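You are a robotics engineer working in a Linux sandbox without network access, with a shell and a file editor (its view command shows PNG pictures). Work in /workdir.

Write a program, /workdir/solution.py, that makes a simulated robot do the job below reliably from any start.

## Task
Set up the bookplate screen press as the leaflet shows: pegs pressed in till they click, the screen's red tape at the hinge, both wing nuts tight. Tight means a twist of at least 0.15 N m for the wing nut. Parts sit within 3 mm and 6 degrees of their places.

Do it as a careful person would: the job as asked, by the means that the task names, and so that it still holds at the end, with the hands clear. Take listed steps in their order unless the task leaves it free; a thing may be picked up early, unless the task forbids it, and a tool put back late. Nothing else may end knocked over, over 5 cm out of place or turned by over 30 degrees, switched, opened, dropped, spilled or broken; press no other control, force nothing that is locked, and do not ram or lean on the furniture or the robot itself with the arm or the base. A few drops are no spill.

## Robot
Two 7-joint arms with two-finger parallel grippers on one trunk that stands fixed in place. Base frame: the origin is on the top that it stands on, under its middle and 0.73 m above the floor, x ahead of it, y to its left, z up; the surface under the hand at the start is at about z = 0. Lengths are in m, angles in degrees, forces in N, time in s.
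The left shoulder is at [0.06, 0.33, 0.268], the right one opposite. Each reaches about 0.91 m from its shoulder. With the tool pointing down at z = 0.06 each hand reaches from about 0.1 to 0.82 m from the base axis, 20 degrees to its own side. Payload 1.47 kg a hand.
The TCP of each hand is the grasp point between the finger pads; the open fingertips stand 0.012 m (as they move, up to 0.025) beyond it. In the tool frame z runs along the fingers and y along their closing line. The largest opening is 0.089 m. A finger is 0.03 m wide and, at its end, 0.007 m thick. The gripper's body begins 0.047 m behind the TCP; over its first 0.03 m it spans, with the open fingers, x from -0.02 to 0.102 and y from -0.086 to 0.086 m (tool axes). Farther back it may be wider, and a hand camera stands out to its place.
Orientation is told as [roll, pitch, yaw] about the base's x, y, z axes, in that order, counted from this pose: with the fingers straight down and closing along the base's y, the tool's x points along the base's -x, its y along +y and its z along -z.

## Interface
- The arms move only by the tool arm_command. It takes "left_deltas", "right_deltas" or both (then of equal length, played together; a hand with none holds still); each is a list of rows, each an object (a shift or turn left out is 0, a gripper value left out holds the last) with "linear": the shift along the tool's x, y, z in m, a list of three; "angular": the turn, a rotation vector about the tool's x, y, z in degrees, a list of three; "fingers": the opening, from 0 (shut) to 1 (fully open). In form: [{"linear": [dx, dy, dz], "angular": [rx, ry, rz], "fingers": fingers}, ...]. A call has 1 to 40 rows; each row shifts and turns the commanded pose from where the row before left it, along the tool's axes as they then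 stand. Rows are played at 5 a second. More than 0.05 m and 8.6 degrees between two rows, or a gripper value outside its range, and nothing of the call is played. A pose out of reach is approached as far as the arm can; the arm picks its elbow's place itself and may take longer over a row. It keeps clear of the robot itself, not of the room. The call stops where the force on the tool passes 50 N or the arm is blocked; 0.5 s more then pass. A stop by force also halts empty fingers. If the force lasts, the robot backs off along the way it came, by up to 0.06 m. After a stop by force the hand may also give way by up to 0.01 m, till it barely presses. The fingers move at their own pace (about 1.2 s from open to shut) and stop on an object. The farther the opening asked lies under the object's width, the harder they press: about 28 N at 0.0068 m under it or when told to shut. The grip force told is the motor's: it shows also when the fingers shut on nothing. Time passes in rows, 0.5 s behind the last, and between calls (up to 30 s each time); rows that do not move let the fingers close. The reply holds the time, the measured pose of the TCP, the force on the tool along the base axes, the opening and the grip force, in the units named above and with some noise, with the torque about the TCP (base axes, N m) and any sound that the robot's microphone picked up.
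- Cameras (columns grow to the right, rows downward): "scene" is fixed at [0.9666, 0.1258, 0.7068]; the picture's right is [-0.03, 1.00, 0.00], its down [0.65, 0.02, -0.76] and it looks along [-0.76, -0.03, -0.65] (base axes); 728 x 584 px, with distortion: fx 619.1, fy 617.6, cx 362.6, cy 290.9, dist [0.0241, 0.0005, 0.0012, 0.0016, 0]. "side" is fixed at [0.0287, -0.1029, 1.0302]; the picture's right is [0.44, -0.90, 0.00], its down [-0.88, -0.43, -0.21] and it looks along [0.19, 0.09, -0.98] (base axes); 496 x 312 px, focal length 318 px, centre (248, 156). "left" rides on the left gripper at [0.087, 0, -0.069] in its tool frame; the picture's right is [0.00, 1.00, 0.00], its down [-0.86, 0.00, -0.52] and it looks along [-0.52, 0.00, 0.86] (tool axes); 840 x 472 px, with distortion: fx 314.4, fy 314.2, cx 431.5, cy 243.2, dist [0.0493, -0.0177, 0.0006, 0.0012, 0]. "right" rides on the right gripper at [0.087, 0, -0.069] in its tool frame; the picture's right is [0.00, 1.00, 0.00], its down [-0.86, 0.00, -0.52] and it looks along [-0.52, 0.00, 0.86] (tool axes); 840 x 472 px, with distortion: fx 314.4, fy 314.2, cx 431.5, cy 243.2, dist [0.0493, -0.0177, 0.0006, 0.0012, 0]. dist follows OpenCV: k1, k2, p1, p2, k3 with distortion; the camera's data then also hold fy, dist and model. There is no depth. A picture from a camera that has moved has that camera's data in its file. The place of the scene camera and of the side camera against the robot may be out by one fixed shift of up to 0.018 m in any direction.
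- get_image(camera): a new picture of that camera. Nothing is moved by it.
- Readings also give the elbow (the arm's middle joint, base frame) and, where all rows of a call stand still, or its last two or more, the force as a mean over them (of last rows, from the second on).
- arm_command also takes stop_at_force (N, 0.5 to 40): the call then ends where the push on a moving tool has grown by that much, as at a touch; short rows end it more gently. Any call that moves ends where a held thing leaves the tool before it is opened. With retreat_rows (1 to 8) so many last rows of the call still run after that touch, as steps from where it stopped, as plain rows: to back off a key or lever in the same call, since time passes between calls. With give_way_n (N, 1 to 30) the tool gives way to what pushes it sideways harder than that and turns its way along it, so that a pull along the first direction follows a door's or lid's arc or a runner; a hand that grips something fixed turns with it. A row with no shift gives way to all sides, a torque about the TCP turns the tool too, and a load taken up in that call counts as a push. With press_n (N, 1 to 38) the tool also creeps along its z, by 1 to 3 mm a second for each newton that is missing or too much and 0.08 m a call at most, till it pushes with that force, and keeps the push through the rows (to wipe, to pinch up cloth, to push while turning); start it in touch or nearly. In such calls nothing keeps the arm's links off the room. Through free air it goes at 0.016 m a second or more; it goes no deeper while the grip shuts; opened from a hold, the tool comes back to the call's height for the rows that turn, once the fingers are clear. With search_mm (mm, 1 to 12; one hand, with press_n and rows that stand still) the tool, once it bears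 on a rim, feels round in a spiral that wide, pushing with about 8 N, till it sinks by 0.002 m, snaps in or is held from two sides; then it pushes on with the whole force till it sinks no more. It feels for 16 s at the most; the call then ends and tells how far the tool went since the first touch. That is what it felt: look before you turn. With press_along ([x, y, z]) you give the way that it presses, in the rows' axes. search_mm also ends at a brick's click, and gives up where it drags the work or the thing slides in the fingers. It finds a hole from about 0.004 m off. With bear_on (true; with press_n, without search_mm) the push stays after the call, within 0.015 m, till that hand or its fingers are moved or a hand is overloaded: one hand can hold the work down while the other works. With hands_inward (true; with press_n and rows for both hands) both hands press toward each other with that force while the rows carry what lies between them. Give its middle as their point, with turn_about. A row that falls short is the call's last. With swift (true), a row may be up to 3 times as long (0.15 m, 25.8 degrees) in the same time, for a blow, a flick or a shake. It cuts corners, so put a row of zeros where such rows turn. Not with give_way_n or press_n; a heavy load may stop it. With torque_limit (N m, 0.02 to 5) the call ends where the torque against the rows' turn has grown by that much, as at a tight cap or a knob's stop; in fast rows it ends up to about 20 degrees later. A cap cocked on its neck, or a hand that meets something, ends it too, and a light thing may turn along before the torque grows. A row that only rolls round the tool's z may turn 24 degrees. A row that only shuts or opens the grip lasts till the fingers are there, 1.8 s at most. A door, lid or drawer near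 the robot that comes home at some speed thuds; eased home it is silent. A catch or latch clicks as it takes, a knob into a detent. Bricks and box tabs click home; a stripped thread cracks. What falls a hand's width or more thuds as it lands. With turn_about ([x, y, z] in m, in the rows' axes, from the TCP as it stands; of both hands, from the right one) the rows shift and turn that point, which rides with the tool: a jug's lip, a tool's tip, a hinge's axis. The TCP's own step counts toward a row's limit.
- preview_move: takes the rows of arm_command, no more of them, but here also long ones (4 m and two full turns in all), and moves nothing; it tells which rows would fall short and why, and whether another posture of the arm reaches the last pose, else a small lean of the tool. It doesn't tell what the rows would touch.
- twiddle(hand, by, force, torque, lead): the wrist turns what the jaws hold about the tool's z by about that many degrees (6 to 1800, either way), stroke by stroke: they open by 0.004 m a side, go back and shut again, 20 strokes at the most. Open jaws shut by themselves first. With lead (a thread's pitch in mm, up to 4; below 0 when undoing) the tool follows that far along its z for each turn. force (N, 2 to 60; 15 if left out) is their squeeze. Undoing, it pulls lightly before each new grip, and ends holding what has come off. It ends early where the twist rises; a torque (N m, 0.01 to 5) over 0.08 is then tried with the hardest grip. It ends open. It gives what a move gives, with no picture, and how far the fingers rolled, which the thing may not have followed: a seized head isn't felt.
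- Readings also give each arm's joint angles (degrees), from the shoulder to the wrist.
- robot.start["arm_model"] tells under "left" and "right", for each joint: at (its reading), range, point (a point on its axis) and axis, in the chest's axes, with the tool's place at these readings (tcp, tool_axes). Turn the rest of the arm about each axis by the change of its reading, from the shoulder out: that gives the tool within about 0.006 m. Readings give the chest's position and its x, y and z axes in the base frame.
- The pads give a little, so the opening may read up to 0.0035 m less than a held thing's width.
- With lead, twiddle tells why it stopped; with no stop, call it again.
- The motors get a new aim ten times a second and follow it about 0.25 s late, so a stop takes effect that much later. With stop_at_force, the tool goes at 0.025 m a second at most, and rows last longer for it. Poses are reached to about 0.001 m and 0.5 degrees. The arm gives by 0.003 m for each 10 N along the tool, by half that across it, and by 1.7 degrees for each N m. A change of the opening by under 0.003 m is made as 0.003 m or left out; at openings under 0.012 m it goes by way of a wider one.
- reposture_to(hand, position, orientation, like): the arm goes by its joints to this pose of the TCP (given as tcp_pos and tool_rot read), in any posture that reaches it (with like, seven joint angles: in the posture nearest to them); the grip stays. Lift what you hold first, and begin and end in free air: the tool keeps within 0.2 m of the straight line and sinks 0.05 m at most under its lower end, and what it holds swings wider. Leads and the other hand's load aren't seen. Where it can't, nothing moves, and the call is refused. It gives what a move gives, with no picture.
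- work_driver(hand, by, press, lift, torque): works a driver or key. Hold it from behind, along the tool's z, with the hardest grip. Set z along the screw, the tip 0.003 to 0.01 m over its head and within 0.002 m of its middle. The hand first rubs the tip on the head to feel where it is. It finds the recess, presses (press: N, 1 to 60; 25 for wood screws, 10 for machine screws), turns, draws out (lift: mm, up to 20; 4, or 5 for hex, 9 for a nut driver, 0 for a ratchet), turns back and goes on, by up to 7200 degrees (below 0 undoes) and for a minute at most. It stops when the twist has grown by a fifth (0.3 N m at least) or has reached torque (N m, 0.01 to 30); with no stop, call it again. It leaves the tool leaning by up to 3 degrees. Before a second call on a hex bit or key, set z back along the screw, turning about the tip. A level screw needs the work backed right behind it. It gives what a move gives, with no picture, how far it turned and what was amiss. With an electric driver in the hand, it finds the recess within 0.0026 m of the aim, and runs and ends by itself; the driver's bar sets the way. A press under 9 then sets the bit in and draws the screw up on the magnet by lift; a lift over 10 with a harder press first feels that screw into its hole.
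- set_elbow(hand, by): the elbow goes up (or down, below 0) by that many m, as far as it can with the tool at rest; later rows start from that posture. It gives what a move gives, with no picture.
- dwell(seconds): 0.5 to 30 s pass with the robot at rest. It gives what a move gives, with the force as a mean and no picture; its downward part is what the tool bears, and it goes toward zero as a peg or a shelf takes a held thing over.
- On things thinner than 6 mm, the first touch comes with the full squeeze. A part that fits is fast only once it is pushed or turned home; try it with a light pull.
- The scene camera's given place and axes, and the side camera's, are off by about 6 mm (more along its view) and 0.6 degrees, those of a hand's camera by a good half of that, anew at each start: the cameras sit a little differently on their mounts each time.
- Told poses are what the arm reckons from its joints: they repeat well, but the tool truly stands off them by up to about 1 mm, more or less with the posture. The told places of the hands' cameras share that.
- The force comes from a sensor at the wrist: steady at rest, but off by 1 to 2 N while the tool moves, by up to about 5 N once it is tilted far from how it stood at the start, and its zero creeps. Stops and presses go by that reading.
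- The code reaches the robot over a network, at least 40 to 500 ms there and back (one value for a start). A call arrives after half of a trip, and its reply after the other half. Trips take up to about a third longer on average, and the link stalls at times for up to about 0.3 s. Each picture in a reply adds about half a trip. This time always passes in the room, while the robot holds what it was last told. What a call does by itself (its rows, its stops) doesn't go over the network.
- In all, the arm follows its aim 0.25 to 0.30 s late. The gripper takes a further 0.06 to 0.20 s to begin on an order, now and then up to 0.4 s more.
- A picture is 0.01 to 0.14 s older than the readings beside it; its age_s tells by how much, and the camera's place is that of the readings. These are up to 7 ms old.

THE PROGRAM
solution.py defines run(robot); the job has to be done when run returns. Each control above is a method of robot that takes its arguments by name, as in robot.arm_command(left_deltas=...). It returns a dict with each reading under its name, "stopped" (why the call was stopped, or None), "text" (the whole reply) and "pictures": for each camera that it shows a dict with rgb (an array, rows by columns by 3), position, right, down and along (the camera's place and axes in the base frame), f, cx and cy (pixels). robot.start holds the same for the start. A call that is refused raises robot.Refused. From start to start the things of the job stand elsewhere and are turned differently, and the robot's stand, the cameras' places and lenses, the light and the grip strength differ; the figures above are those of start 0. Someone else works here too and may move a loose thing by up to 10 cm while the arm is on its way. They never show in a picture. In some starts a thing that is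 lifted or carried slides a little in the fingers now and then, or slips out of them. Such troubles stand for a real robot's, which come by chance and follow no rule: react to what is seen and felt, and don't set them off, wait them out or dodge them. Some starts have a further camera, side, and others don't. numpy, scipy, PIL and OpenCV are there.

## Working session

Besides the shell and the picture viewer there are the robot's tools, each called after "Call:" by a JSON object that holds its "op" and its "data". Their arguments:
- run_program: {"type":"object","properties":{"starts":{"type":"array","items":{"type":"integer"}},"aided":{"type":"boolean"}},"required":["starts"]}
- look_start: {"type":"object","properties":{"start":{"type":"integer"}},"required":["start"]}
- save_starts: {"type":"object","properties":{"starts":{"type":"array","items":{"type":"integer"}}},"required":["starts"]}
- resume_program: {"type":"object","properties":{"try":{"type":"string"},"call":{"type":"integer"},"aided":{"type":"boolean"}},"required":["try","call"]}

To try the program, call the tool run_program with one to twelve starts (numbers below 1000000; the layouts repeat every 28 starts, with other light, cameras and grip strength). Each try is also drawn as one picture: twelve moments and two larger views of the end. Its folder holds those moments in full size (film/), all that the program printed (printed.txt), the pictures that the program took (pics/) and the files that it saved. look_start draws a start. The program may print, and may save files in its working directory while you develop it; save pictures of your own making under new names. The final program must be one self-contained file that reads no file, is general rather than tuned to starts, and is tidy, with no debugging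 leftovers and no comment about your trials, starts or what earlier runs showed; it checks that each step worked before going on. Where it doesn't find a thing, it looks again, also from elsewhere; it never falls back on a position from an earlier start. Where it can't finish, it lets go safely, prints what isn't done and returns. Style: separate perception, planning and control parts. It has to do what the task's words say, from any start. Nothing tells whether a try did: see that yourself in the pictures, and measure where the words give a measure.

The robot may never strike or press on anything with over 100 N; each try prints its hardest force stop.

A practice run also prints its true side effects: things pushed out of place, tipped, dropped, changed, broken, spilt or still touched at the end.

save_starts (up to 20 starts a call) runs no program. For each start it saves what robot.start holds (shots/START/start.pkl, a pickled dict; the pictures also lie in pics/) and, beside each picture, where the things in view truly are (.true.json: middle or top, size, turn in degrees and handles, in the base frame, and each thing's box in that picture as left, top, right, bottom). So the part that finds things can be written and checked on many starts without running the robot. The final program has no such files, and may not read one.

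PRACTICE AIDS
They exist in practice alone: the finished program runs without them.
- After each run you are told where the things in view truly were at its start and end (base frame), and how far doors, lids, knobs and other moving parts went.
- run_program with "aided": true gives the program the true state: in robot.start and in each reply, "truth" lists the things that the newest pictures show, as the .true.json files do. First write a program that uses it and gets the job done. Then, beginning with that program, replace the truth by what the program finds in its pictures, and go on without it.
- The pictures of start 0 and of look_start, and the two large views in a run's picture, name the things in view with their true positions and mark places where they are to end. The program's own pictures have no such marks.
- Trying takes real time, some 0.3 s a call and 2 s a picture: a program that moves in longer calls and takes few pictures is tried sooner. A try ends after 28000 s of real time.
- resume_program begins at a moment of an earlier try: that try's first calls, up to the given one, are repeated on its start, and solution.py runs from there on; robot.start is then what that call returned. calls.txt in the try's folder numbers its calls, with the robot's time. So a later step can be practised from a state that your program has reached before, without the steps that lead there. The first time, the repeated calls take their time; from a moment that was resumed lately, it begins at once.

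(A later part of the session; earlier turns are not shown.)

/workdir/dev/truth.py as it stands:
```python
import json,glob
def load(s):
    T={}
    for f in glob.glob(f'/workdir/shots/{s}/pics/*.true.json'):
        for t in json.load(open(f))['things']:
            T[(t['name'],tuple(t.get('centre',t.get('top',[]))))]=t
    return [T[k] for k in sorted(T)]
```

View /tmp/a.png

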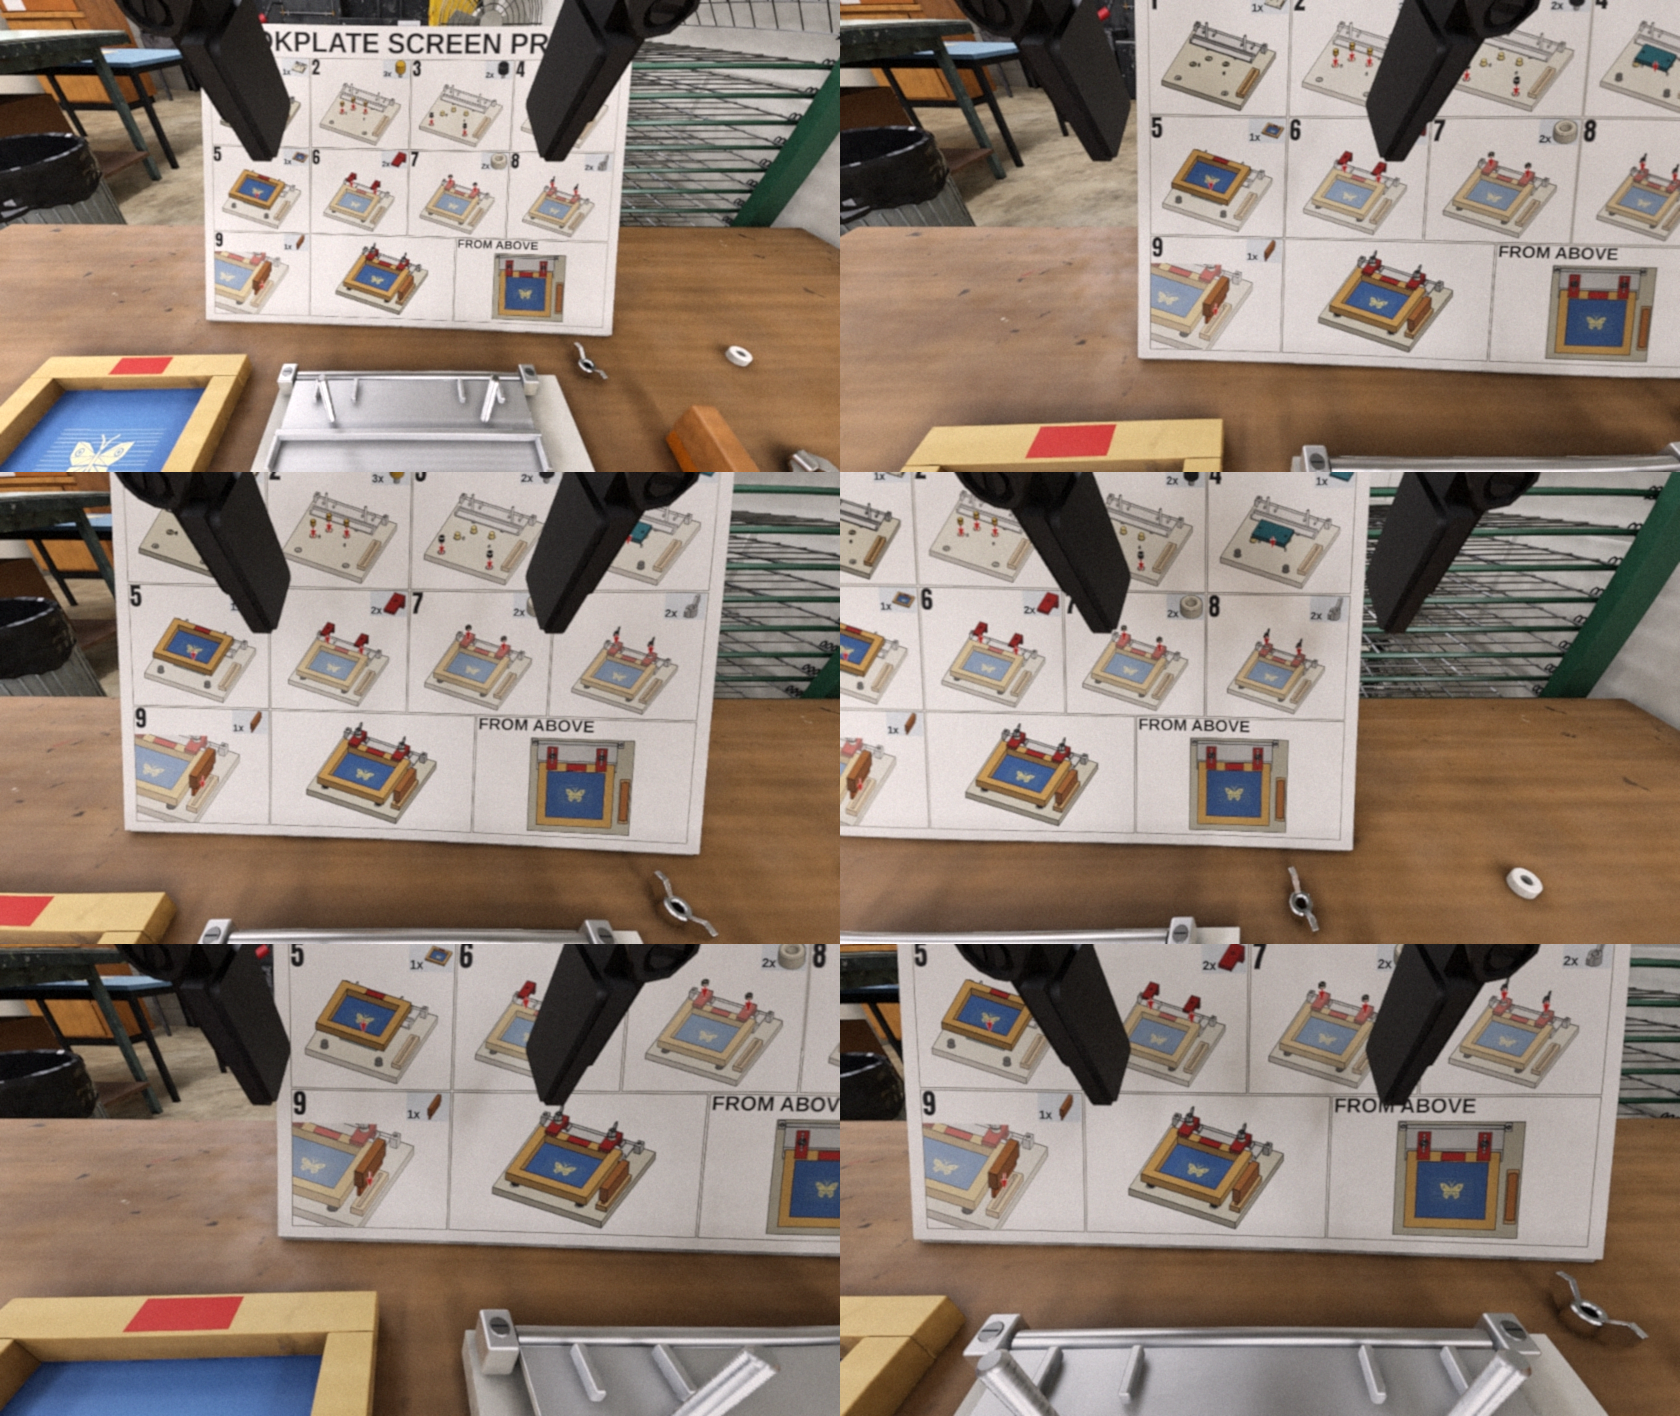

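```bash
cd /workdir; python3 -c "
from PIL import Image
M=Image.new('RGB',(1680,944*2))
for i,n in enumerate(['019','022']):
    M.paste(Image.open(f'runs/004_start0/pics/{n}_left.png').rotate(180).resize((1680,944),Image.LANCZOS),(0,i*944))
M.save('/tmp/a.png')
M=Image.new('RGB',(1600,1000))
M.paste(Image.open(f'runs/004_start0/pics/012_left.png').rotate(180).crop((270,150,670,300)).resize((1600,600),Image.LANCZOS),(0,0))
M.paste(Image.open(f'runs/004_start0/pics/015_left.png').rotate(180).crop((100,20,500,120)).resize((1600,400),Image.LANCZOS),(0,600))
M.save('/tmp/b.png')
"
```

```text
(no output)
```

View /tmp/a.png

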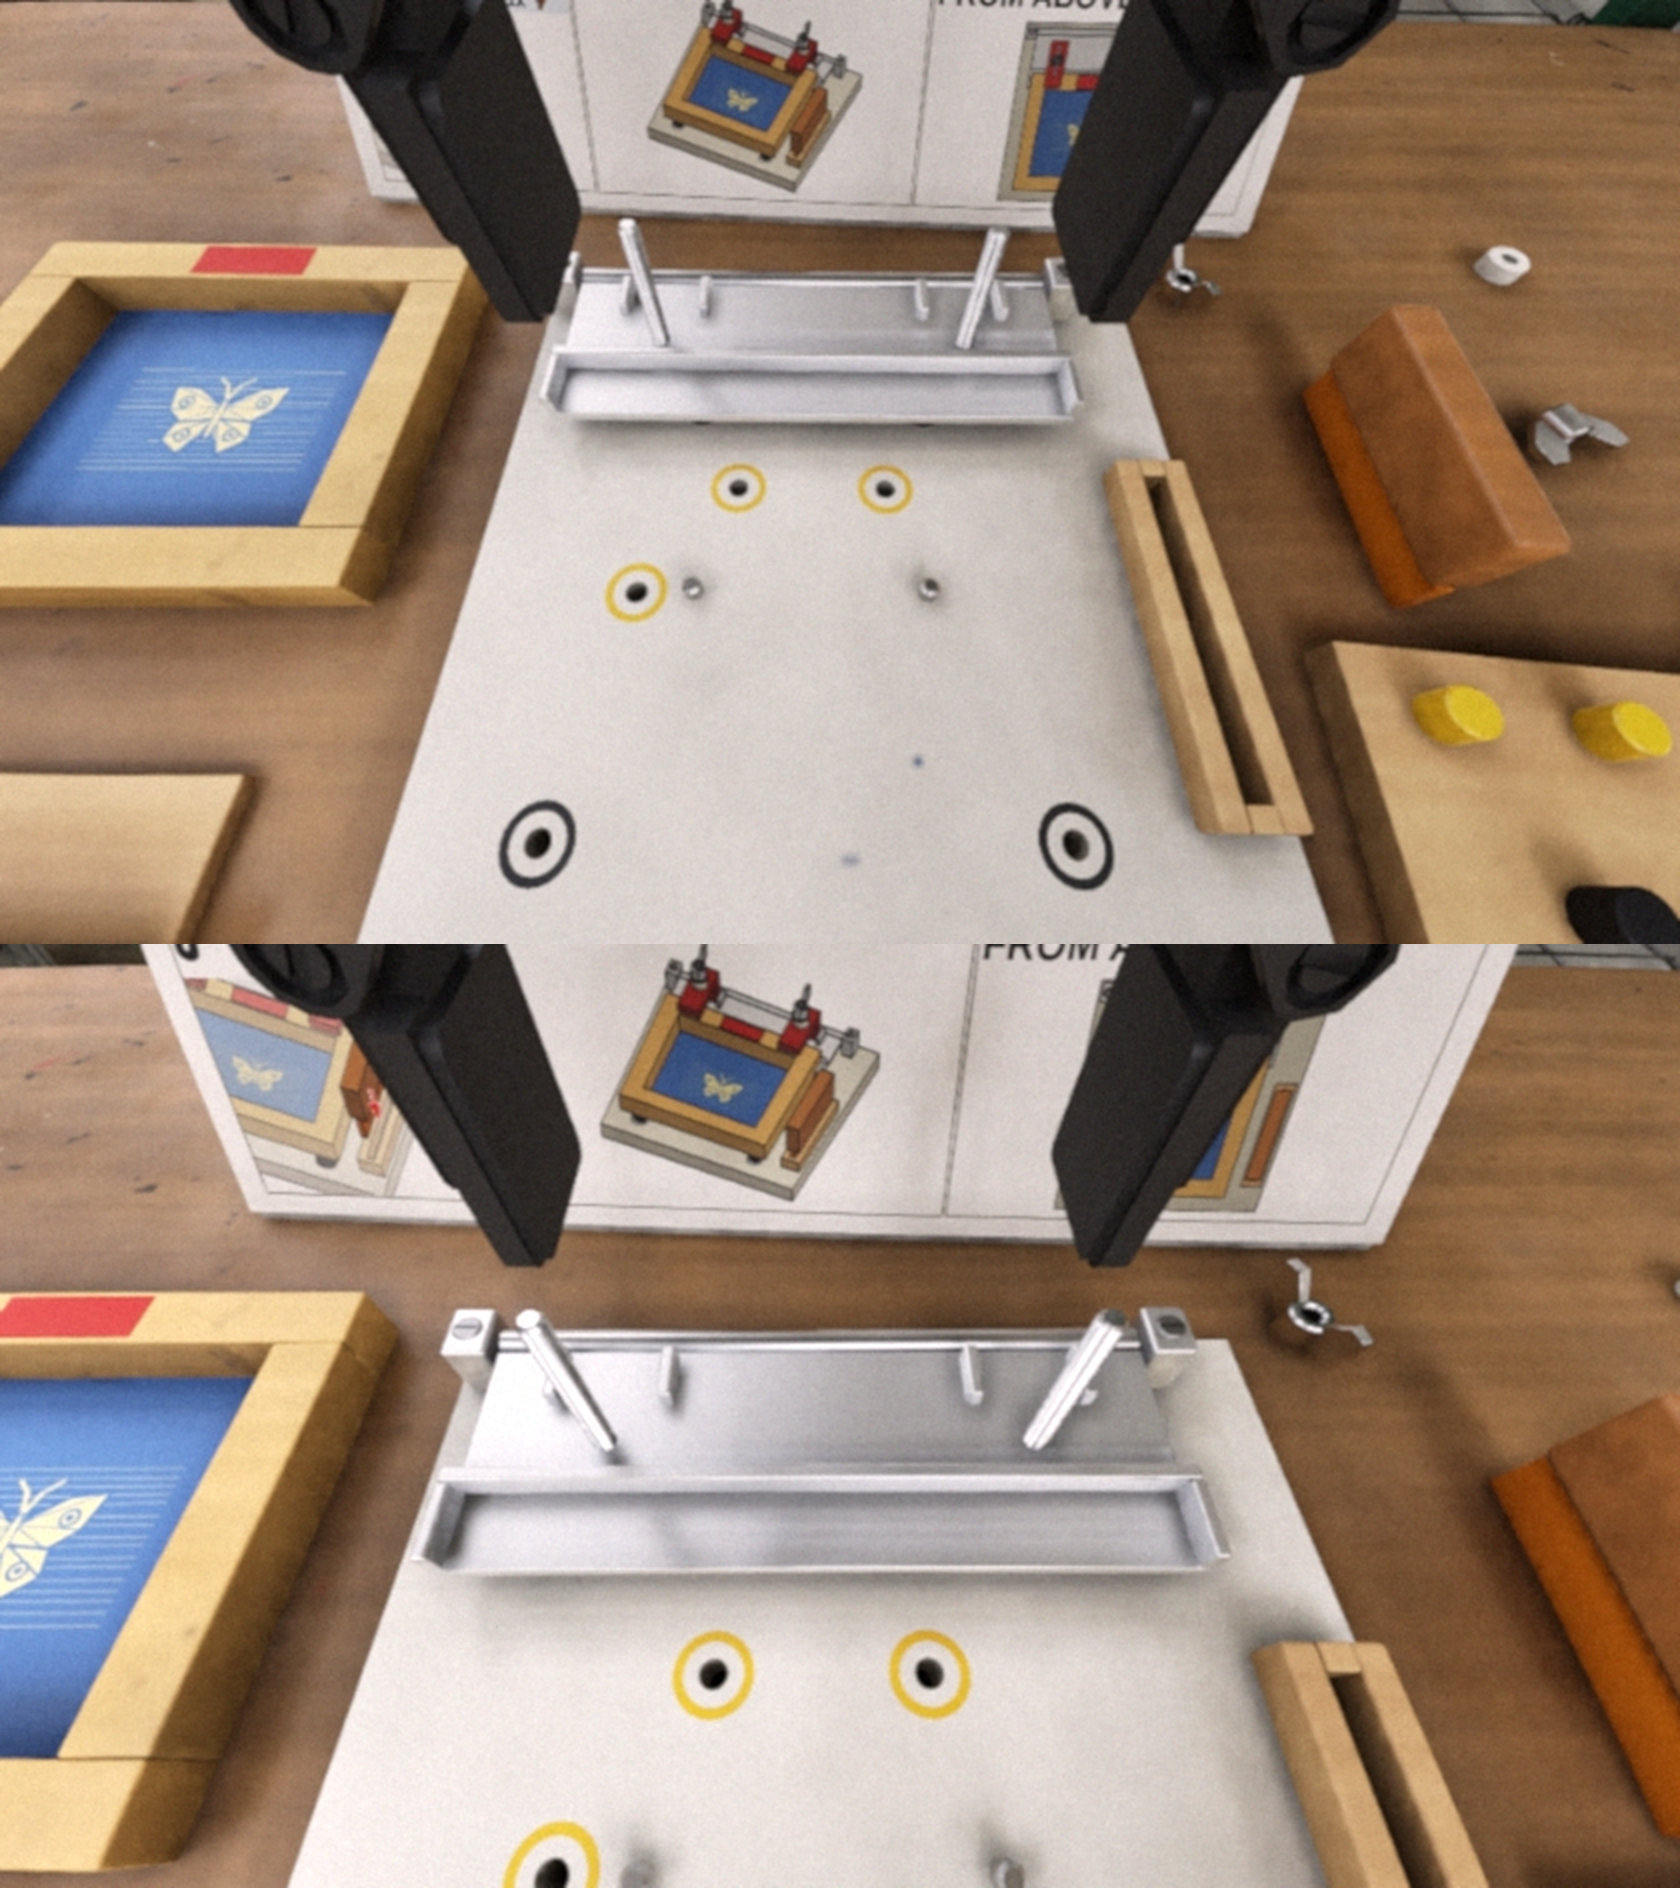

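View /tmp/b.png

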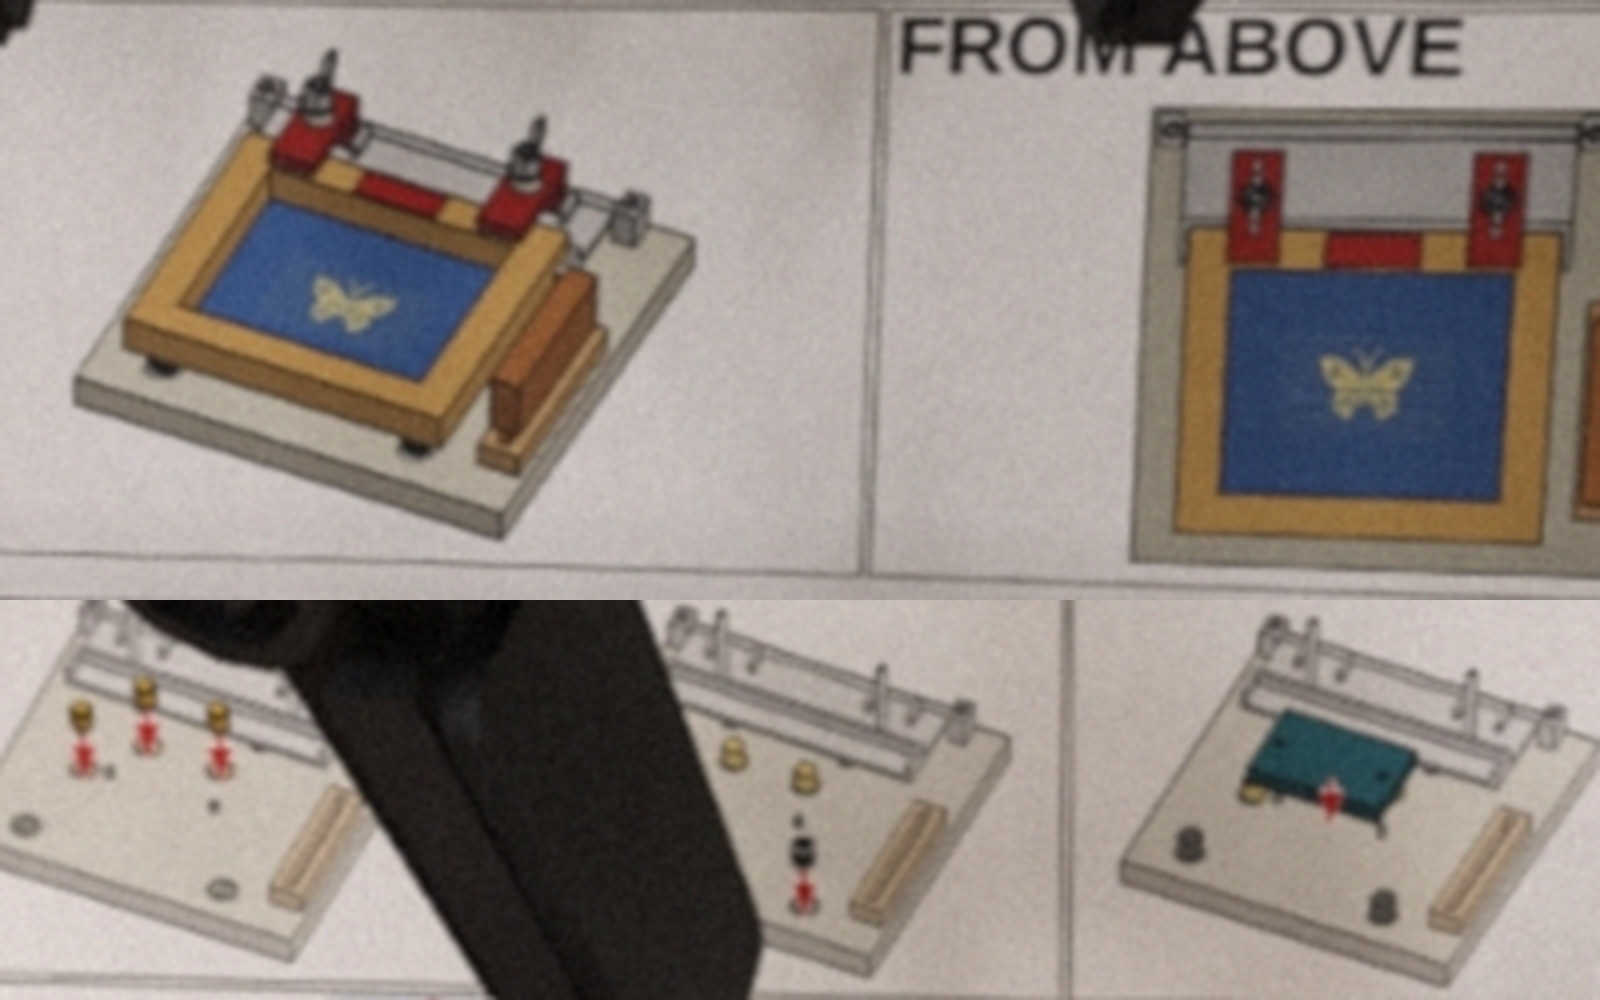

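```bash
cd /workdir
cat > dev/xlib.py <<'E'
import numpy as np, pickle, cv2
from scipy.spatial.transform import Rotation as Rot
R0=np.diag([-1.,1,-1])
def rot(rpy): return Rot.from_euler('xyz',rpy,degrees=True).as_matrix()@R0
def ypr(yaw,pitch=0,roll=0): return Rot.from_euler('xyz',[roll,pitch,yaw],degrees=True).as_matrix()@R0
class X:
    def __init__(s,robot):
        s.robot=robot; s.r=robot.start; s.n=0; s.log=[]
    def pose(s,h): return np.array(s.r[h+'_tcp_pos']),rot(s.r[h+'_tool_rot'])
    def rows(s,p0,Ra,p,Rb,f=None,step=0.04,ast=8):
        rv=Rot.from_matrix(Ra.T@Rb).as_rotvec(); p=np.array(p,float)
        n=int(max(1,np.ceil(np.linalg.norm(p-p0)/step),np.ceil(np.degrees(np.linalg.norm(rv))/ast)))
        rows=[];R=Ra
        for i in range(n):
            row={'linear':[float(v) for v in R.T@(p-p0)/n],'angular':[float(v) for v in np.degrees(rv)/n]}
            if f is not None: row['fingers']=f
            rows.append(row); R=R@Rot.from_rotvec(rv/n).as_matrix()
        return rows
    def cmd(s,h,rows,**k):
        s.r=s.robot.arm_command(**{h+'_deltas':rows},**k); return s.r
    def show(s,h,tag=''):
        r=s.r
        extra={k:v for k,v in r.items() if not (k.startswith('left_') or k.startswith('right_') or k in('text','truth','pictures','chest position','chest axes','t','arm_model') or 'joints allow' in k) and v is not None}
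        print(tag,r.get('t'),r[h+'_tcp_pos'],r[h+'_tool_rot'],'F',r[h+'_force'],'M',r[h+'_moment'],'w',r[h+'_grip_width'],r[h+'_finger_force'],r[h+'_joint angles'],extra)
    def move(s,h,p,R,f=None,step=0.04,ast=8,**k):
        p0,Ra=s.pose(h); rows=s.rows(p0,Ra,p,R,f,step,ast)
        while rows:
            s.cmd(h,rows[:40],**k); rows=rows[40:]
            if s.r['stopped']: s.show(h,'STOP'); break
        return s.r
    def grip(s,h,f): return s.cmd(h,[{'fingers':f}])
    def pic(s,h,tag,cam=None,settle=True):
        if settle: s.r=s.robot.dwell(seconds=0.5)
        r=s.robot.get_image(camera=cam or h); p=dict(r['pictures'][cam or h])
        p['png']=cv2.imencode('.png',p.pop('rgb'))[1]
        p.update(tag=tag,hand=cam or h,read={k:v for k,v in s.r.items() if k not in('pictures','text','truth')},truth=r.get('truth'))
        s.log.append(p); pickle.dump(s.log,open('log.pkl','wb')); return r
    def look(s,h,target,yaw,pitch,dist,tag,f=None):
        R=ypr(yaw,pitch); 
        v=np.array([-0.36,0,0.93]); c=np.array(target)-R@v*dist; p=c-R@np.array([0.087,0,-0.069])
        s.move(h,p,R,f); s.show(h,tag); return s.pic(h,tag)
E
cat > /tmp/t.py <<'E'
def run(robot):
    x=X(robot)
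    x.move('right',[0.3,-0.4,0.25],ypr(0))
    L='left'
    x.move(L,[0.36,0.13,0.2],ypr(10)); x.show(L,'a')
    for i in range(2):
        x.cmd(L,[{'linear':[0,0,0]}]); x.show(L,'zero')
    for i in range(4):
        x.cmd(L,[{'linear':[0.0005,0,0]}]); x.show(L,'small')
    B=[0.34,0.13,0.016]
    x.look(L,B,10,0,0.22,'cal'); 
    for f in (0.5,0.2,0.0,1.0):
        x.grip(L,f); x.show(L,'f%g'%f); x.pic(L,'fing')
    for yaw,pitch,d in ((10,25,0.22),(10,-20,0.22),(10,10,0.3),(70,0,0.22),(90,-20,0.2),(130,10,0.22),(180,10,0.22),(180,-10,0.25),(225,10,0.22),(270,-20,0.22),(270,10,0.22)):
        x.look(L,B,yaw,pitch,d,'cal')
    H=[0.42,0.13,0.04]
    x.look(L,[0.42,0.18,0.04],270,-20,0.17,'hinge')
    x.look(L,[0.42,0.08,0.04],270,10,0.17,'hinge')
    x.look(L,H,180,20,0.18,'hinge')
    x.look(L,H,90,-20,0.19,'hinge')
    x.look(L,H,10,20,0.18,'hinge')
    x.look(L,H,10,-30,0.18,'hinge')
    x.move(L,[0.33,0.2,0.2],ypr(90))
    for yaw,pitch in((90,0),(180,10),(180,-20)): x.look(L,[0.411,0.36,0.01],yaw,pitch,0.24,'screen')
    for yaw,pitch in((180,10),(130,-15),(230,-10)): x.look(L,[0.218,0.487,0.006],yaw,pitch,0.17,'platen')
    x.move(L,[0.33,0.33,0.2],ypr(180))
    for yaw,pitch in((180,10),(190,-25),(110,-20),(110,15)): x.look(L,[0.19,0.162,0.015],yaw,pitch,0.16,'jaw')
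    x.look(L,[0.194,0.081,0.005],160,-10,0.14,'spacer')
    x.move(L,[0.33,0.4,0.25],ypr(180))
    Rr='right'
    x.move(Rr,[0.3,-0.1,0.25],ypr(-10))
    for yaw,pitch,d in ((-10,0,0.22),(-10,25,0.22),(-10,-20,0.22),(-90,0,0.22),(-180,10,0.22),(-270,0,0.22)):
        x.look(Rr,B,yaw,pitch,d,'cal')
    x.grip(Rr,0.2); x.pic(Rr,'fing'); x.grip(Rr,1)
    x.move(Rr,[0.4,-0.15,0.2],ypr(-180))
    for yaw,pitch in((-180,15),(-240,-10),(-160,-20),(-90,0),(-10,0)): x.look(Rr,[0.405,-0.156,0.007],yaw,pitch,0.17,'nutlie')
    for yaw,pitch in((-10,10),(-10,-20),(-75,0)): x.look(Rr,[0.483,-0.033,0.01],yaw,pitch,0.17,'nutup')
    x.move(Rr,[0.35,-0.1,0.2],ypr(-90))
    for yaw,pitch in((-90,0),(-180,0),(-270,-25)): x.look(Rr,[0.384,-0.07,0.026],yaw,pitch,0.18,'squeegee')
    for yaw,pitch in((-180,0),(-90,-20)): x.look(Rr,[0.28,-0.08,0.016],yaw,pitch,0.17,'rack')
    for yaw,pitch in((-90,0),(-180,10),(-180,-20)): x.look(Rr,[0.172,-0.217,0.007],yaw,pitch,0.14,'ypeg')
    for yaw,pitch in((-180,10),(-180,-20),(-100,0)): x.look(Rr,[0.136,-0.044,0.008],yaw,pitch,0.14,'bpeg')
E
cat dev/xlib.py /tmp/t.py > solution.py
```

```text
(no output)
```

Call:
{"op": "run_program", "data": {"starts": [0], "aided": true}}

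```text
start 0: the program ran to its end; ended at 225 s after 192 calls; force stops 0; side effects: none; picture: runs/005_start0/film.png
truly, at the start (base frame, m): teal platen middle [0.218, 0.487, 0.006], turned -98.0 degrees; bookplate screen middle [0.411, 0.36, 0.01], turned -90.0 degrees; red clamp jaw middle [0.102, 0.18, 0.005], turned -146.0 degrees; white spacer middle [0.499, -0.184, 0.005], turned -28.0 degrees; red clamp jaw middle [0.19, 0.162, 0.005], turned -69.0 degrees; white spacer middle [0.194, 0.081, 0.005], turned 175.0 degrees; small squeegee middle [0.384, -0.07, 0.026], turned -94.0 degrees; yellow register peg middle [0.302, -0.049, 0.016], turned -95.0 degrees; yellow register peg middle [0.298, -0.093, 0.016], turned -95.0 degrees; yellow register peg middle [0.172, -0.217, 0.007], turned -94.0 degrees; black rest peg middle [0.254, -0.067, 0.016], turned -95.0 degrees; black rest peg middle [0.136, -0.044, 0.008], turned 10.0 degrees; wing nut middle [0.483, -0.033, 0.01], turned -74.0 degrees; wing nut middle [0.405, -0.156, 0.007], turned -163.0 degrees; hinge bar middle [0.427, 0.13, 0.034], turned to -0.0 degrees (shut 0.0, open 70.0); leaflet middle [0.625, 0.13, 0.133], turned -92.0 degrees
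truly, at the end (base frame, m): teal platen middle [0.218, 0.487, 0.006], turned -98.0 degrees; bookplate screen middle [0.411, 0.36, 0.01], turned -90.0 degrees; red clamp jaw middle [0.102, 0.18, 0.005], turned -146.0 degrees; white spacer middle [0.499, -0.184, 0.005], turned -28.0 degrees; red clamp jaw middle [0.19, 0.162, 0.005], turned -69.0 degrees; white spacer middle [0.194, 0.081, 0.005], turned 175.0 degrees; small squeegee middle [0.384, -0.07, 0.026], turned -94.0 degrees; yellow register peg middle [0.302, -0.049, 0.016], turned -95.0 degrees; yellow register peg middle [0.298, -0.093, 0.016], turned -95.0 degrees; yellow register peg middle [0.172, -0.217, 0.007], turned -94.0 degrees; black rest peg middle [0.254, -0.067, 0.016], turned -95.0 degrees; black rest peg middle [0.136, -0.044, 0.008], turned 10.0 degrees; wing nut middle [0.483, -0.033, 0.01], turned -74.0 degrees; wing nut middle [0.405, -0.156, 0.007], turned -163.0 degrees; peg rack middle [0.288, -0.116, 0.011], turned -95.0 degrees; jaw rest middle [0.257, 0.35, 0.013], turned -90.0 degrees
truly, parts that move: hinge bar turns from 0 (shut) to 70 (open) degrees: -0 at the start, -0 to -0 on the way, -0 at the end
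] F [0.2, -0.1, 0.6] M [0.01, 0.01, 0.0] w 0.0889 0.0 [55.7, 32.6, -31.1, 99.0, 25.3, 63.0, -156.1] {}
nutup 180.4 [0.4775, -0.0322, 0.1033] [-0.1, -20.1, -10.2] F [0.3, -0.2, 0.5] M [0.03, 0.05, 0.01] w 0.0889 0.3 [89.8, 18.3, -50.8, 130.2, -4.0, 25.5, -124.3] {}
nutup 184.0 [0.4896, -0.0584, 0.0984] [-0.2, 0.2, -75.0] F [0.6, -0.4, 0.8] M [0.04, 0.07, 0.01] w 0.0889 0.1 [78.8, 25.5, -50.0, 117.0, 26.3, 49.1, -91.2] {}
squeegee 188.0 [0.3839, -0.0926, 0.1251] [-0.3, -0.2, -90.1] F [0.7, 0.1, 0.4] M [-0.02, 0.11, 0.0] w 0.0889 0.0 [101.2, -9.0, -64.7, 139.4, -11.4, 45.3, -45.0] {}
squeegee 192.2 [0.362, -0.0697, 0.1244] [-0.1, 0.0, 179.9] F [0.3, 0.1, 0.5] M [0.0, 0.03, 0.01] w 0.0889 0.0 [91.8, -7.2, -51.0, 140.6, -7.9, 44.2, 46.8] {}
squeegee 196.4 [0.3842, -0.0918, 0.1243] [0.2, -25.0, 89.6] F [0.5, 0.3, 0.6] M [-0.06, 0.04, 0.03] w 0.0889 0.0 [80.1, -14.7, -51.6, 151.0, 22.8, 28.0, 99.3] {}
rack 200.6 [0.2541, -0.0799, 0.1053] [-0.3, 0.3, -180.0] F [0.5, 0.0, 0.8] M [0.02, 0.07, 0.0] w 0.0889 0.0 [84.3, -21.5, -34.0, 157.4, -18.1, 41.7, 65.8] {}
rack 204.8 [0.28, -0.0728, 0.1086] [0.2, -20.1, -89.9] F [0.4, 0.0, 0.6] M [0.03, 0.06, -0.01] w 0.0889 0.1 [99.1, -2.1, -42.8, 138.7, -14.5, 60.5, -24.5] {}
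ypeg 208.3 [0.1824, -0.2385, 0.0728] [-0.2, -1.7, -89.6] F [0.5, 0.2, 0.6] M [-0.02, 0.07, 0.01] w 0.0889 0.0 [86.2, -115.9, -73.5, 181.2, -72.9, 117.2, -2.9] {'right hand out of reach, approached as far as the arm can': 'row 6 (row 6: joint 2, 4 at its end (1 is at the shoulder); short by 0.018 m and 2.0 degrees)'}
ypeg 210.3 [0.1813, -0.237, 0.0732] [-0.2, -1.7, -93.8] F [0.4, 0.0, 0.7] M [0.0, 0.07, 0.0] w 0.0889 0.0 [87.2, -115.5, -73.1, 181.0, -72.4, 116.9, 2.2] {'right hand out of reach, approached as far as the arm can': 'row 1 (row 1: joint 2, 4 at its end (1 is at the shoulder); short by 0.004 m and 4.0 degrees)'}
ypeg 214.5 [0.1589, -0.2169, 0.0768] [-0.2, -20.2, 180.0] F [0.4, 0.0, 0.3] M [-0.01, 0.03, 0.02] w 0.0889 0.1 [89.9, -86.0, -75.0, 171.6, -54.6, 91.0, 81.6] {}
bpeg 217.4 [0.0888, -0.0447, 0.0615] [0.3, 10.0, -179.7] F [0.6, 0.1, 0.5] M [0.0, 0.09, 0.02] w 0.0889 0.2 [159.7, -48.4, -75.1, 159.4, -67.8, 64.0, 139.1] {}
bpeg 219.9 [0.1224, -0.0444, 0.0783] [-0.2, -20.2, -179.9] F [0.5, 0.1, 0.6] M [-0.03, 0.04, 0.02] w 0.0889 0.0 [143.4, -69.2, -84.2, 153.5, -55.6, 66.0, 109.0] {}
bpeg 224.0 [0.1294, -0.0803, 0.0696] [0.4, 0.1, -100.4] F [0.2, 0.2, 0.4] M [-0.03, 0.04, 0.01] w 0.0889 0.0 [142.1, -75.1, -76.0, 163.5, -72.7, 79.8, 46.3] {}
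```

```bash
cd /workdir; ls runs/005_start0; cut -c1-260 runs/005_start0/printed.txt | sed -e 's/F \[[^]]*\] M \[[^]]*\]//' | head -48
```

```text
calls.txt
film
film.png
log.pkl
pics
printed.txt
solution.py
a 3.5 [0.3602, 0.1299, 0.2003] [0.2, 0.0, 10.0]  w 0.0889 0.0 [41.0, -19.3, -6.8, 141.0, -2.8, 58.4, -134.0] {}
zero 4.3 [0.3602, 0.13, 0.2001] [0.1, 0.1, 9.9]  w 0.0889 0.0 [41.0, -19.3, -6.9, 141.0, -2.7, 58.4, -134.2] {}
zero 5.1 [0.3603, 0.13, 0.2002] [0.1, 0.1, 9.9]  w 0.0889 0.0 [41.0, -19.3, -6.9, 141.0, -2.7, 58.4, -134.2] {}
small 5.9 [0.3603, 0.13, 0.2002] [0.1, 0.1, 9.9]  w 0.0889 0.2 [41.0, -19.3, -6.9, 141.0, -2.7, 58.4, -134.2] {}
small 6.7 [0.3589, 0.13, 0.1999] [0.1, 0.1, 9.9]  w 0.0889 0.0 [41.0, -19.5, -6.8, 141.1, -2.7, 58.4, -134.1] {}
small 7.5 [0.359, 0.13, 0.2] [0.1, 0.1, 9.9]  w 0.0889 0.2 [41.0, -19.4, -6.8, 141.1, -2.7, 58.4, -134.1] {}
small 8.2 [0.3579, 0.1298, 0.1999] [0.1, 0.1, 9.9]  w 0.0889 0.1 [41.1, -19.6, -6.7, 141.3, -2.7, 58.4, -134.0] {}
cal 9.2 [0.3474, 0.1308, 0.1518] [-0.1, 0.0, 9.8]  w 0.0889 0.1 [41.3, -17.4, -6.5, 148.0, -2.5, 49.2, -133.5] {}
f0.5 12.0 [0.3476, 0.1309, 0.152] [-0.2, -0.1, 9.8]  w 0.0441 0.0 [41.2, -17.5, -6.6, 148.1, -2.5, 49.1, -133.5] {}
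f0.2 14.4 [0.3476, 0.131, 0.1519] [-0.2, -0.1, 9.9]  w 0.0179 0.0 [41.2, -17.5, -6.6, 148.1, -2.5, 49.1, -133.5] {}
f0 16.8 [0.3476, 0.1309, 0.1519] [-0.2, -0.1, 9.9]  w 0.0 21.0 [41.3, -17.5, -6.6, 148.1, -2.5, 49.1, -133.5] {}
f1 20.0 [0.3476, 0.131, 0.1518] [-0.2, -0.1, 9.9]  w 0.0889 0.0 [41.2, -17.5, -6.6, 148.1, -2.5, 49.0, -133.5] {}
cal 22.8 [0.4041, 0.1417, 0.1354] [0.0, 25.3, 10.1]  w 0.0889 0.0 [37.1, 9.2, -16.3, 121.2, 15.9, 72.8, -157.2] {}
cal 25.9 [0.3009, 0.1233, 0.1458] [0.1, -20.3, 10.0]  w 0.0889 0.0 [39.6, -31.5, 10.2, 163.9, -19.6, 38.2, -106.6] {}
cal 28.6 [0.3557, 0.1319, 0.2265] [0.0, 9.7, 9.8]  w 0.0889 0.0 [44.0, -16.2, -12.9, 132.5, 3.0, 70.6, -139.5] {}
cal 31.9 [0.342, 0.1379, 0.1506] [0.3, -0.2, 70.0]  w 0.0889 0.0 [34.7, -18.5, -0.4, 149.2, -0.4, 49.7, -75.5] {}
cal 34.5 [0.3402, 0.1037, 0.1309] [0.0, -20.0, 90.0]  w 0.0889 0.0 [34.1, -1.8, 12.5, 135.0, -15.0, 62.4, -34.6] {}
cal 37.7 [0.3195, 0.1539, 0.1481] [0.1, 9.8, 130.5]  w 0.0889 0.2 [29.8, -32.2, 3.2, 162.9, 7.3, 40.1, -22.1] {}
cal 40.9 [0.3081, 0.13, 0.1484] [-0.2, 10.3, 179.9]  w 0.0889 0.1 [19.4, -32.0, 24.7, 160.5, 8.8, 41.7, 35.3] {}
cal 43.3 [0.3722, 0.1312, 0.176] [0.2, -10.1, -179.9]  w 0.0889 0.0 [13.5, -9.0, 15.6, 133.9, 8.2, 63.8, 24.6] {}
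cal 46.5 [0.318, 0.1079, 0.1481] [0.1, 10.1, -134.6]  w 0.0889 0.1 [11.3, -22.5, 34.7, 150.3, 3.3, 48.3, 87.1] {}
cal 49.7 [0.3402, 0.169, 0.1462] [0.0, -20.0, -89.8]  w 0.0889 0.0 [8.4, -27.6, 12.1, 159.2, 34.7, 46.3, 85.6] {}
cal 52.3 [0.3402, 0.0993, 0.1486] [-0.3, 10.0, -90.1]  w 0.0889 0.1 [0.6, -12.0, 41.7, 139.6, 0.8, 56.3, 130.8] {}
hinge 55.7 [0.4196, 0.1854, 0.1318] [0.1, -20.0, -90.0]  w 0.0889 0.1 [-0.7, -9.9, 14.6, 146.4, 33.1, 43.0, 79.3] {}
hinge 59.0 [0.4208, 0.0406, 0.1236] [0.2, 10.0, -90.0]  w 0.0889 0.0 [11.3, 12.9, 32.0, 120.3, -17.1, 56.8, 143.4] {}
hinge 64.0 [0.3657, 0.1295, 0.1251] [0.2, 20.0, -179.9]  w 0.0889 0.1 [18.2, -20.4, 19.8, 161.1, -13.5, 22.8, 49.7] {}
hinge 68.4 [0.42, 0.11, 0.1476] [0.0, -19.9, 89.8]  w 0.0889 0.1 [28.7, 6.1, 10.6, 122.9, -18.1, 65.2, -41.1] {}
hinge 72.6 [0.4737, 0.1391, 0.1259] [0.4, 20.4, 10.0]  w 0.0889 0.1 [10.6, 18.1, 10.4, 110.2, 7.2, 69.9, -152.6] {}
hinge 75.8 [0.3902, 0.1254, 0.1363] [0.0, -30.3, 9.9]  w 0.0889 0.0 [9.1, -19.0, 29.1, 158.1, -37.2, 22.0, -98.8] {}
screen 82.2 [0.4108, 0.3592, 0.164] [0.0, -0.2, 89.9]  w 0.0889 0.0 [0.8, -18.1, -5.3, 146.4, -2.3, 51.6, -93.0] {}
screen 86.4 [0.3836, 0.3603, 0.1615] [0.4, 10.1, -179.6]  w 0.0889 0.0 [-15.4, -31.9, 9.9, 160.1, 10.1, 41.8, -13.1] {}
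screen 89.0 [0.4636, 0.3596, 0.1548] [-0.2, -20.3, -179.9]  w 0.0889 0.1 [-17.9, 8.9, 15.2, 117.2, -3.5, 74.6, -0.9] {}
platen 93.6 [0.1772, 0.4896, 0.0891] [0.3, 9.9, 179.7]  w 0.0889 0.0 [-26.9, -76.6, -58.4, 180.5, -53.4, 67.6, -28.3] {}
platen 96.8 [0.2172, 0.4873, 0.0999] [0.0, -15.2, 129.9]  w 0.0889 0.0 [11.4, -54.2, -47.5, 170.0, -54.7, 72.0, -42.4] {}
platen 101.2 [0.2114, 0.4803, 0.0979] [0.0, -9.6, -130.0]  w 0.0889 0.0 [-5.3, -43.8, -45.1, 166.8, -31.5, 61.9, 29.9] {}
jaw 106.8 [0.1466, 0.163, 0.0883] [0.1, 10.1, -179.9]  w 0.0889 0.1 [106.9, -74.6, -48.0, 180.7, -58.0, 77.3, 109.9] {}
jaw 109.7 [0.1967, 0.163, 0.0996] [0.0, -24.9, -170.3]  w 0.0889 0.1 [104.5, -75.5, -76.4, 159.6, -47.0, 80.1, 90.0] {}
jaw 113.5 [0.1902, 0.1622, 0.1006] [-0.1, -20.1, 110.1]  w 0.0889 0.0 [133.2, -75.3, -72.2, 154.3, -55.2, 99.9, 39.2] {}
jaw 116.1 [0.1779, 0.1955, 0.0894] [0.2, 6.3, 109.8]  w 0.0889 0.1 [92.8, -116.1, -70.6, 181.3, -72.5, 109.8, 22.9] {'left hand out of reach, approached as far as the arm can': 'row 4 (row 4: joint 2, 4 at its end (1 is a
spacer 119.3 [0.1701, 0.0888, 0.0718] [-0.1, -10.0, 160.2]  w 0.0889 0.1 [137.1, -81.8, -80.1, 156.0, -67.6, 86.1, 93.0] {}
cal 128.8 [0.3496, 0.1271, 0.1531] [0.0, 0.1, -10.0]  w 0.0889 0.0 [57.5, 17.8, 0.1, 106.9, 0.1, 55.3, -112.5] {}
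cal 132.1 [0.4019, 0.1196, 0.1348] [0.0, 24.8, -9.8]  w 0.0889 0.1 [43.7, 34.6, 1.4, 84.5, 19.8, 76.5, -132.5] {}
cal 135.1 [0.3027, 0.1363, 0.1459] [0.0, -20.3, -10.4]  w 0.0889 0.1 [72.9, 13.9, -3.8, 116.0, -25.5, 49.3, -83.8] {}
cal 139.2 [0.3396, 0.1217, 0.1515] [-0.1, 0.0, -90.0]  w 0.0889 0.0 [68.6, 16.5, -11.3, 109.4, 4.0, 54.5, -34.5] {}
cal 143.4 [0.3094, 0.1299, 0.1485] [-0.2, 10.1, 179.9]  w 0.0889 0.1 [86.4, 13.2, -23.0, 117.1, -5.3, 46.2, 67.8] {}
cal 147.7 [0.3401, 0.1385, 0.1509] [0.1, 0.1, 90.1]  w 0.0889 0.1 [88.2, 22.0, -32.7, 105.4, 14.0, 56.9, 139.6] {}
nutlie 159.0 [0.3574, -0.1565, 0.0871] [0.1, 14.8, 179.9]  w 0.0889 0.0 [64.8, -17.5, -36.8, 161.4, -43.4, 25.8, 66.5] {}
nutlie 163.3 [0.4, -0.147, 0.0995] [-0.3, -10.2, 120.0]  w 0.0889 0.1 [74.4, -4.5, -50.4, 144.0, 10.4, 40.1, 76.1] {}
```

```bash
cd /workdir; cat > dev/vis.py <<'E'
import numpy as np, cv2, pickle
from scipy.spatial.transform import Rotation as Rot
R0=np.diag([-1.,1,-1])
def rot(rpy): return Rot.from_euler('xyz',rpy,degrees=True).as_matrix()@R0
class Cam:
    def __init__(s,p,corr=None):
        s.p=p; s.rgb=p['rgb'] if 'rgb' in p else cv2.imdecode(p['png'],1)
        R=np.array([p['right'],p['down'],p['along']]).T; u,_,v=np.linalg.svd(R); s.R0=u@v; s.c0=np.array(p['position'])
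        s.K=np.array([[p['f'],0,p['cx']],[0,p.get('fy',p['f']),p['cy']],[0,0,1]]); s.d=np.array(p.get('dist',[0]*5),float)
        s.set(np.zeros(6) if corr is None else corr)
        if 'read' in p:
            h=p['hand']; s.tp=np.array(p['read'][h+'_tcp_pos']); s.tR=rot(p['read'][h+'_tool_rot']); s.w=p['read'][h+'_grip_width']
    def set(s,corr):
        s.c=s.c0+s.R0@corr[:3]; s.R=s.R0@Rot.from_rotvec(corr[3:]).as_matrix()
    def proj(s,P):
        Q=(np.asarray(P,float)-s.c)@s.R; x=Q[...,0]/Q[...,2]; y=Q[...,1]/Q[...,2]; r=x*x+y*y; k1,k2,p1,p2,k3=s.d
        k=1+r*(k1+r*(k2+r*k3)); xd=x*k+2*p1*x*y+p2*(r+2*x*x); yd=y*k+p1*(r+2*y*y)+2*p2*x*y
        return np.stack([s.K[0,0]*xd+s.K[0,2],s.K[1,1]*yd+s.K[1,2]],-1)
    def ray(s,uv):
        n=cv2.undistortPoints(np.array(uv,float).reshape(-1,1,2),s.K,s.d).reshape(-1,2)
        return np.c_[n,np.ones(len(n))]@s.R.T
    def hit(s,uv,z):
        d=s.ray(uv); return s.c+d*((z-s.c[2])/d[:,2])[:,None]
    def plane(s,o,a,b,n,m,res):
        i,j=np.mgrid[0:m,0:n]; P=np.array(o)+((j-(n-1)/2)*res)[...,None]*np.array(a)+((i-(m-1)/2)*res)[...,None]*np.array(b)
        uv=s.proj(P).astype(np.float32); return cv2.remap(s.rgb,uv[...,0],uv[...,1],cv2.INTER_CUBIC)
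    def crop(s,P,size,px=300):
        d=np.array(P)-s.c; d/=np.linalg.norm(d); a=np.cross(d,[0,0,1.])
        a=a/np.linalg.norm(a) if np.linalg.norm(a)>0.1 else -s.R[:,0]; b=np.cross(d,a)
        return s.plane(P,a,b,px,px,size/px)
def load(path): return [Cam(p) for p in pickle.load(open(path,'rb'))]
def sheet(ims,cols,path='/tmp/a.png'):
    h=max(i.shape[0] for i in ims); w=max(i.shape[1] for i in ims); rows=-(-len(ims)//cols); M=np.zeros((h*rows,w*cols,3),np.uint8)
    for k,i in enumerate(ims):
        if i.ndim==2: i=np.dstack([i]*3)
        M[(k//cols)*h:(k//cols)*h+i.shape[0],(k%cols)*w:(k%cols)*w+i.shape[1]]=i
    cv2.imwrite(path,M[...,::-1])
E
cat > /tmp/c.py <<'E'
import sys; sys.path.insert(0,'dev')
from vis import *
C=load('runs/005_start0/log.pkl')
print([(i,c.p['tag']) for i,c in enumerate(C)])
T={'nutlie':[0.405,-0.156,0.007],'nutup':[0.483,-0.033,0.01],'ypeg':[0.172,-0.217,0.007],'bpeg':[0.136,-0.044,0.008],'spacer':[0.194,0.081,0.005]}
ims=[c.crop(T[c.p['tag']],0.055,240) for c in C if c.p['tag'] in T]
ims+=[c.crop([0.19,0.162,0.012],0.08,240) for c in C if c.p['tag']=='jaw']+[c.crop([0.102,0.18,0.012],0.08,240) for c in C if c.p['tag']=='jaw'][:1]
sheet(ims,5)
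c=C[0]; print(c.tR.T@(c.c0-c.tp), c.tR.T@c.R0)
c=C[10]; print(c.tR.T@(c.c0-c.tp), c.tR.T@c.R0)
c=C[-1]; print(c.tR.T@(c.c0-c.tp), c.tR.T@c.R0)
E
python3 /tmp/c.py
```

```text
[(0, 'cal'), (1, 'fing'), (2, 'fing'), (3, 'fing'), (4, 'fing'), (5, 'cal'), (6, 'cal'), (7, 'cal'), (8, 'cal'), (9, 'cal'), (10, 'cal'), (11, 'cal'), (12, 'cal'), (13, 'cal'), (14, 'cal'), (15, 'cal'), (16, 'hinge'), (17, 'hinge'), (18, 'hinge'), (19, 'hinge'), (20, 'hinge'), (21, 'hinge'), (22, 'screen'), (23, 'screen'), (24, 'screen'), (25, 'platen'), (26, 'platen'), (27, 'platen'), (28, 'jaw'), (29, 'jaw'), (30, 'jaw'), (31, 'jaw'), (32, 'spacer'), (33, 'cal'), (34, 'cal'), (35, 'cal'), (36, 'cal'), (37, 'cal'), (38, 'cal'), (39, 'fing'), (40, 'nutlie'), (41, 'nutlie'), (42, 'nutlie'), (43, 'nutlie'), (44, 'nutlie'), (45, 'nutup'), (46, 'nutup'), (47, 'nutup'), (48, 'squeegee'), (49, 'squeegee'), (50, 'squeegee'), (51, 'rack'), (52, 'rack'), (53, 'ypeg'), (54, 'ypeg'), (55, 'ypeg'), (56, 'bpeg'), (57, 'bpeg'), (58, 'bpeg')]
[ 0.08616789  0.00076003 -0.06925357] [[ 7.19169808e-04 -8.55780411e-01 -5.17338738e-01]
 [ 9.99999433e-01  2.08938503e-04  1.04450698e-03]
 [-7.85776628e-04 -5.17339196e-01  8.55780076e-01]]
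[ 0.08645512  0.00010253 -0.06912135] [[ 7.84056338e-04 -8.55841687e-01 -5.17237268e-01]
 [ 9.99999451e-01  1.03089776e-03 -1.89911630e-04]
 [ 6.95753031e-04 -5.17236835e-01  8.55842026e-01]]
[ 0.08620416  0.00011884 -0.06910085] [[ 4.47297403e-04 -8.56552001e-01 -5.16060528e-01]
 [ 9.99999337e-01  9.30841459e-04 -6.78247975e-04]
 [ 1.06132520e-03 -5.16059882e-01  8.56551850e-01]]
```

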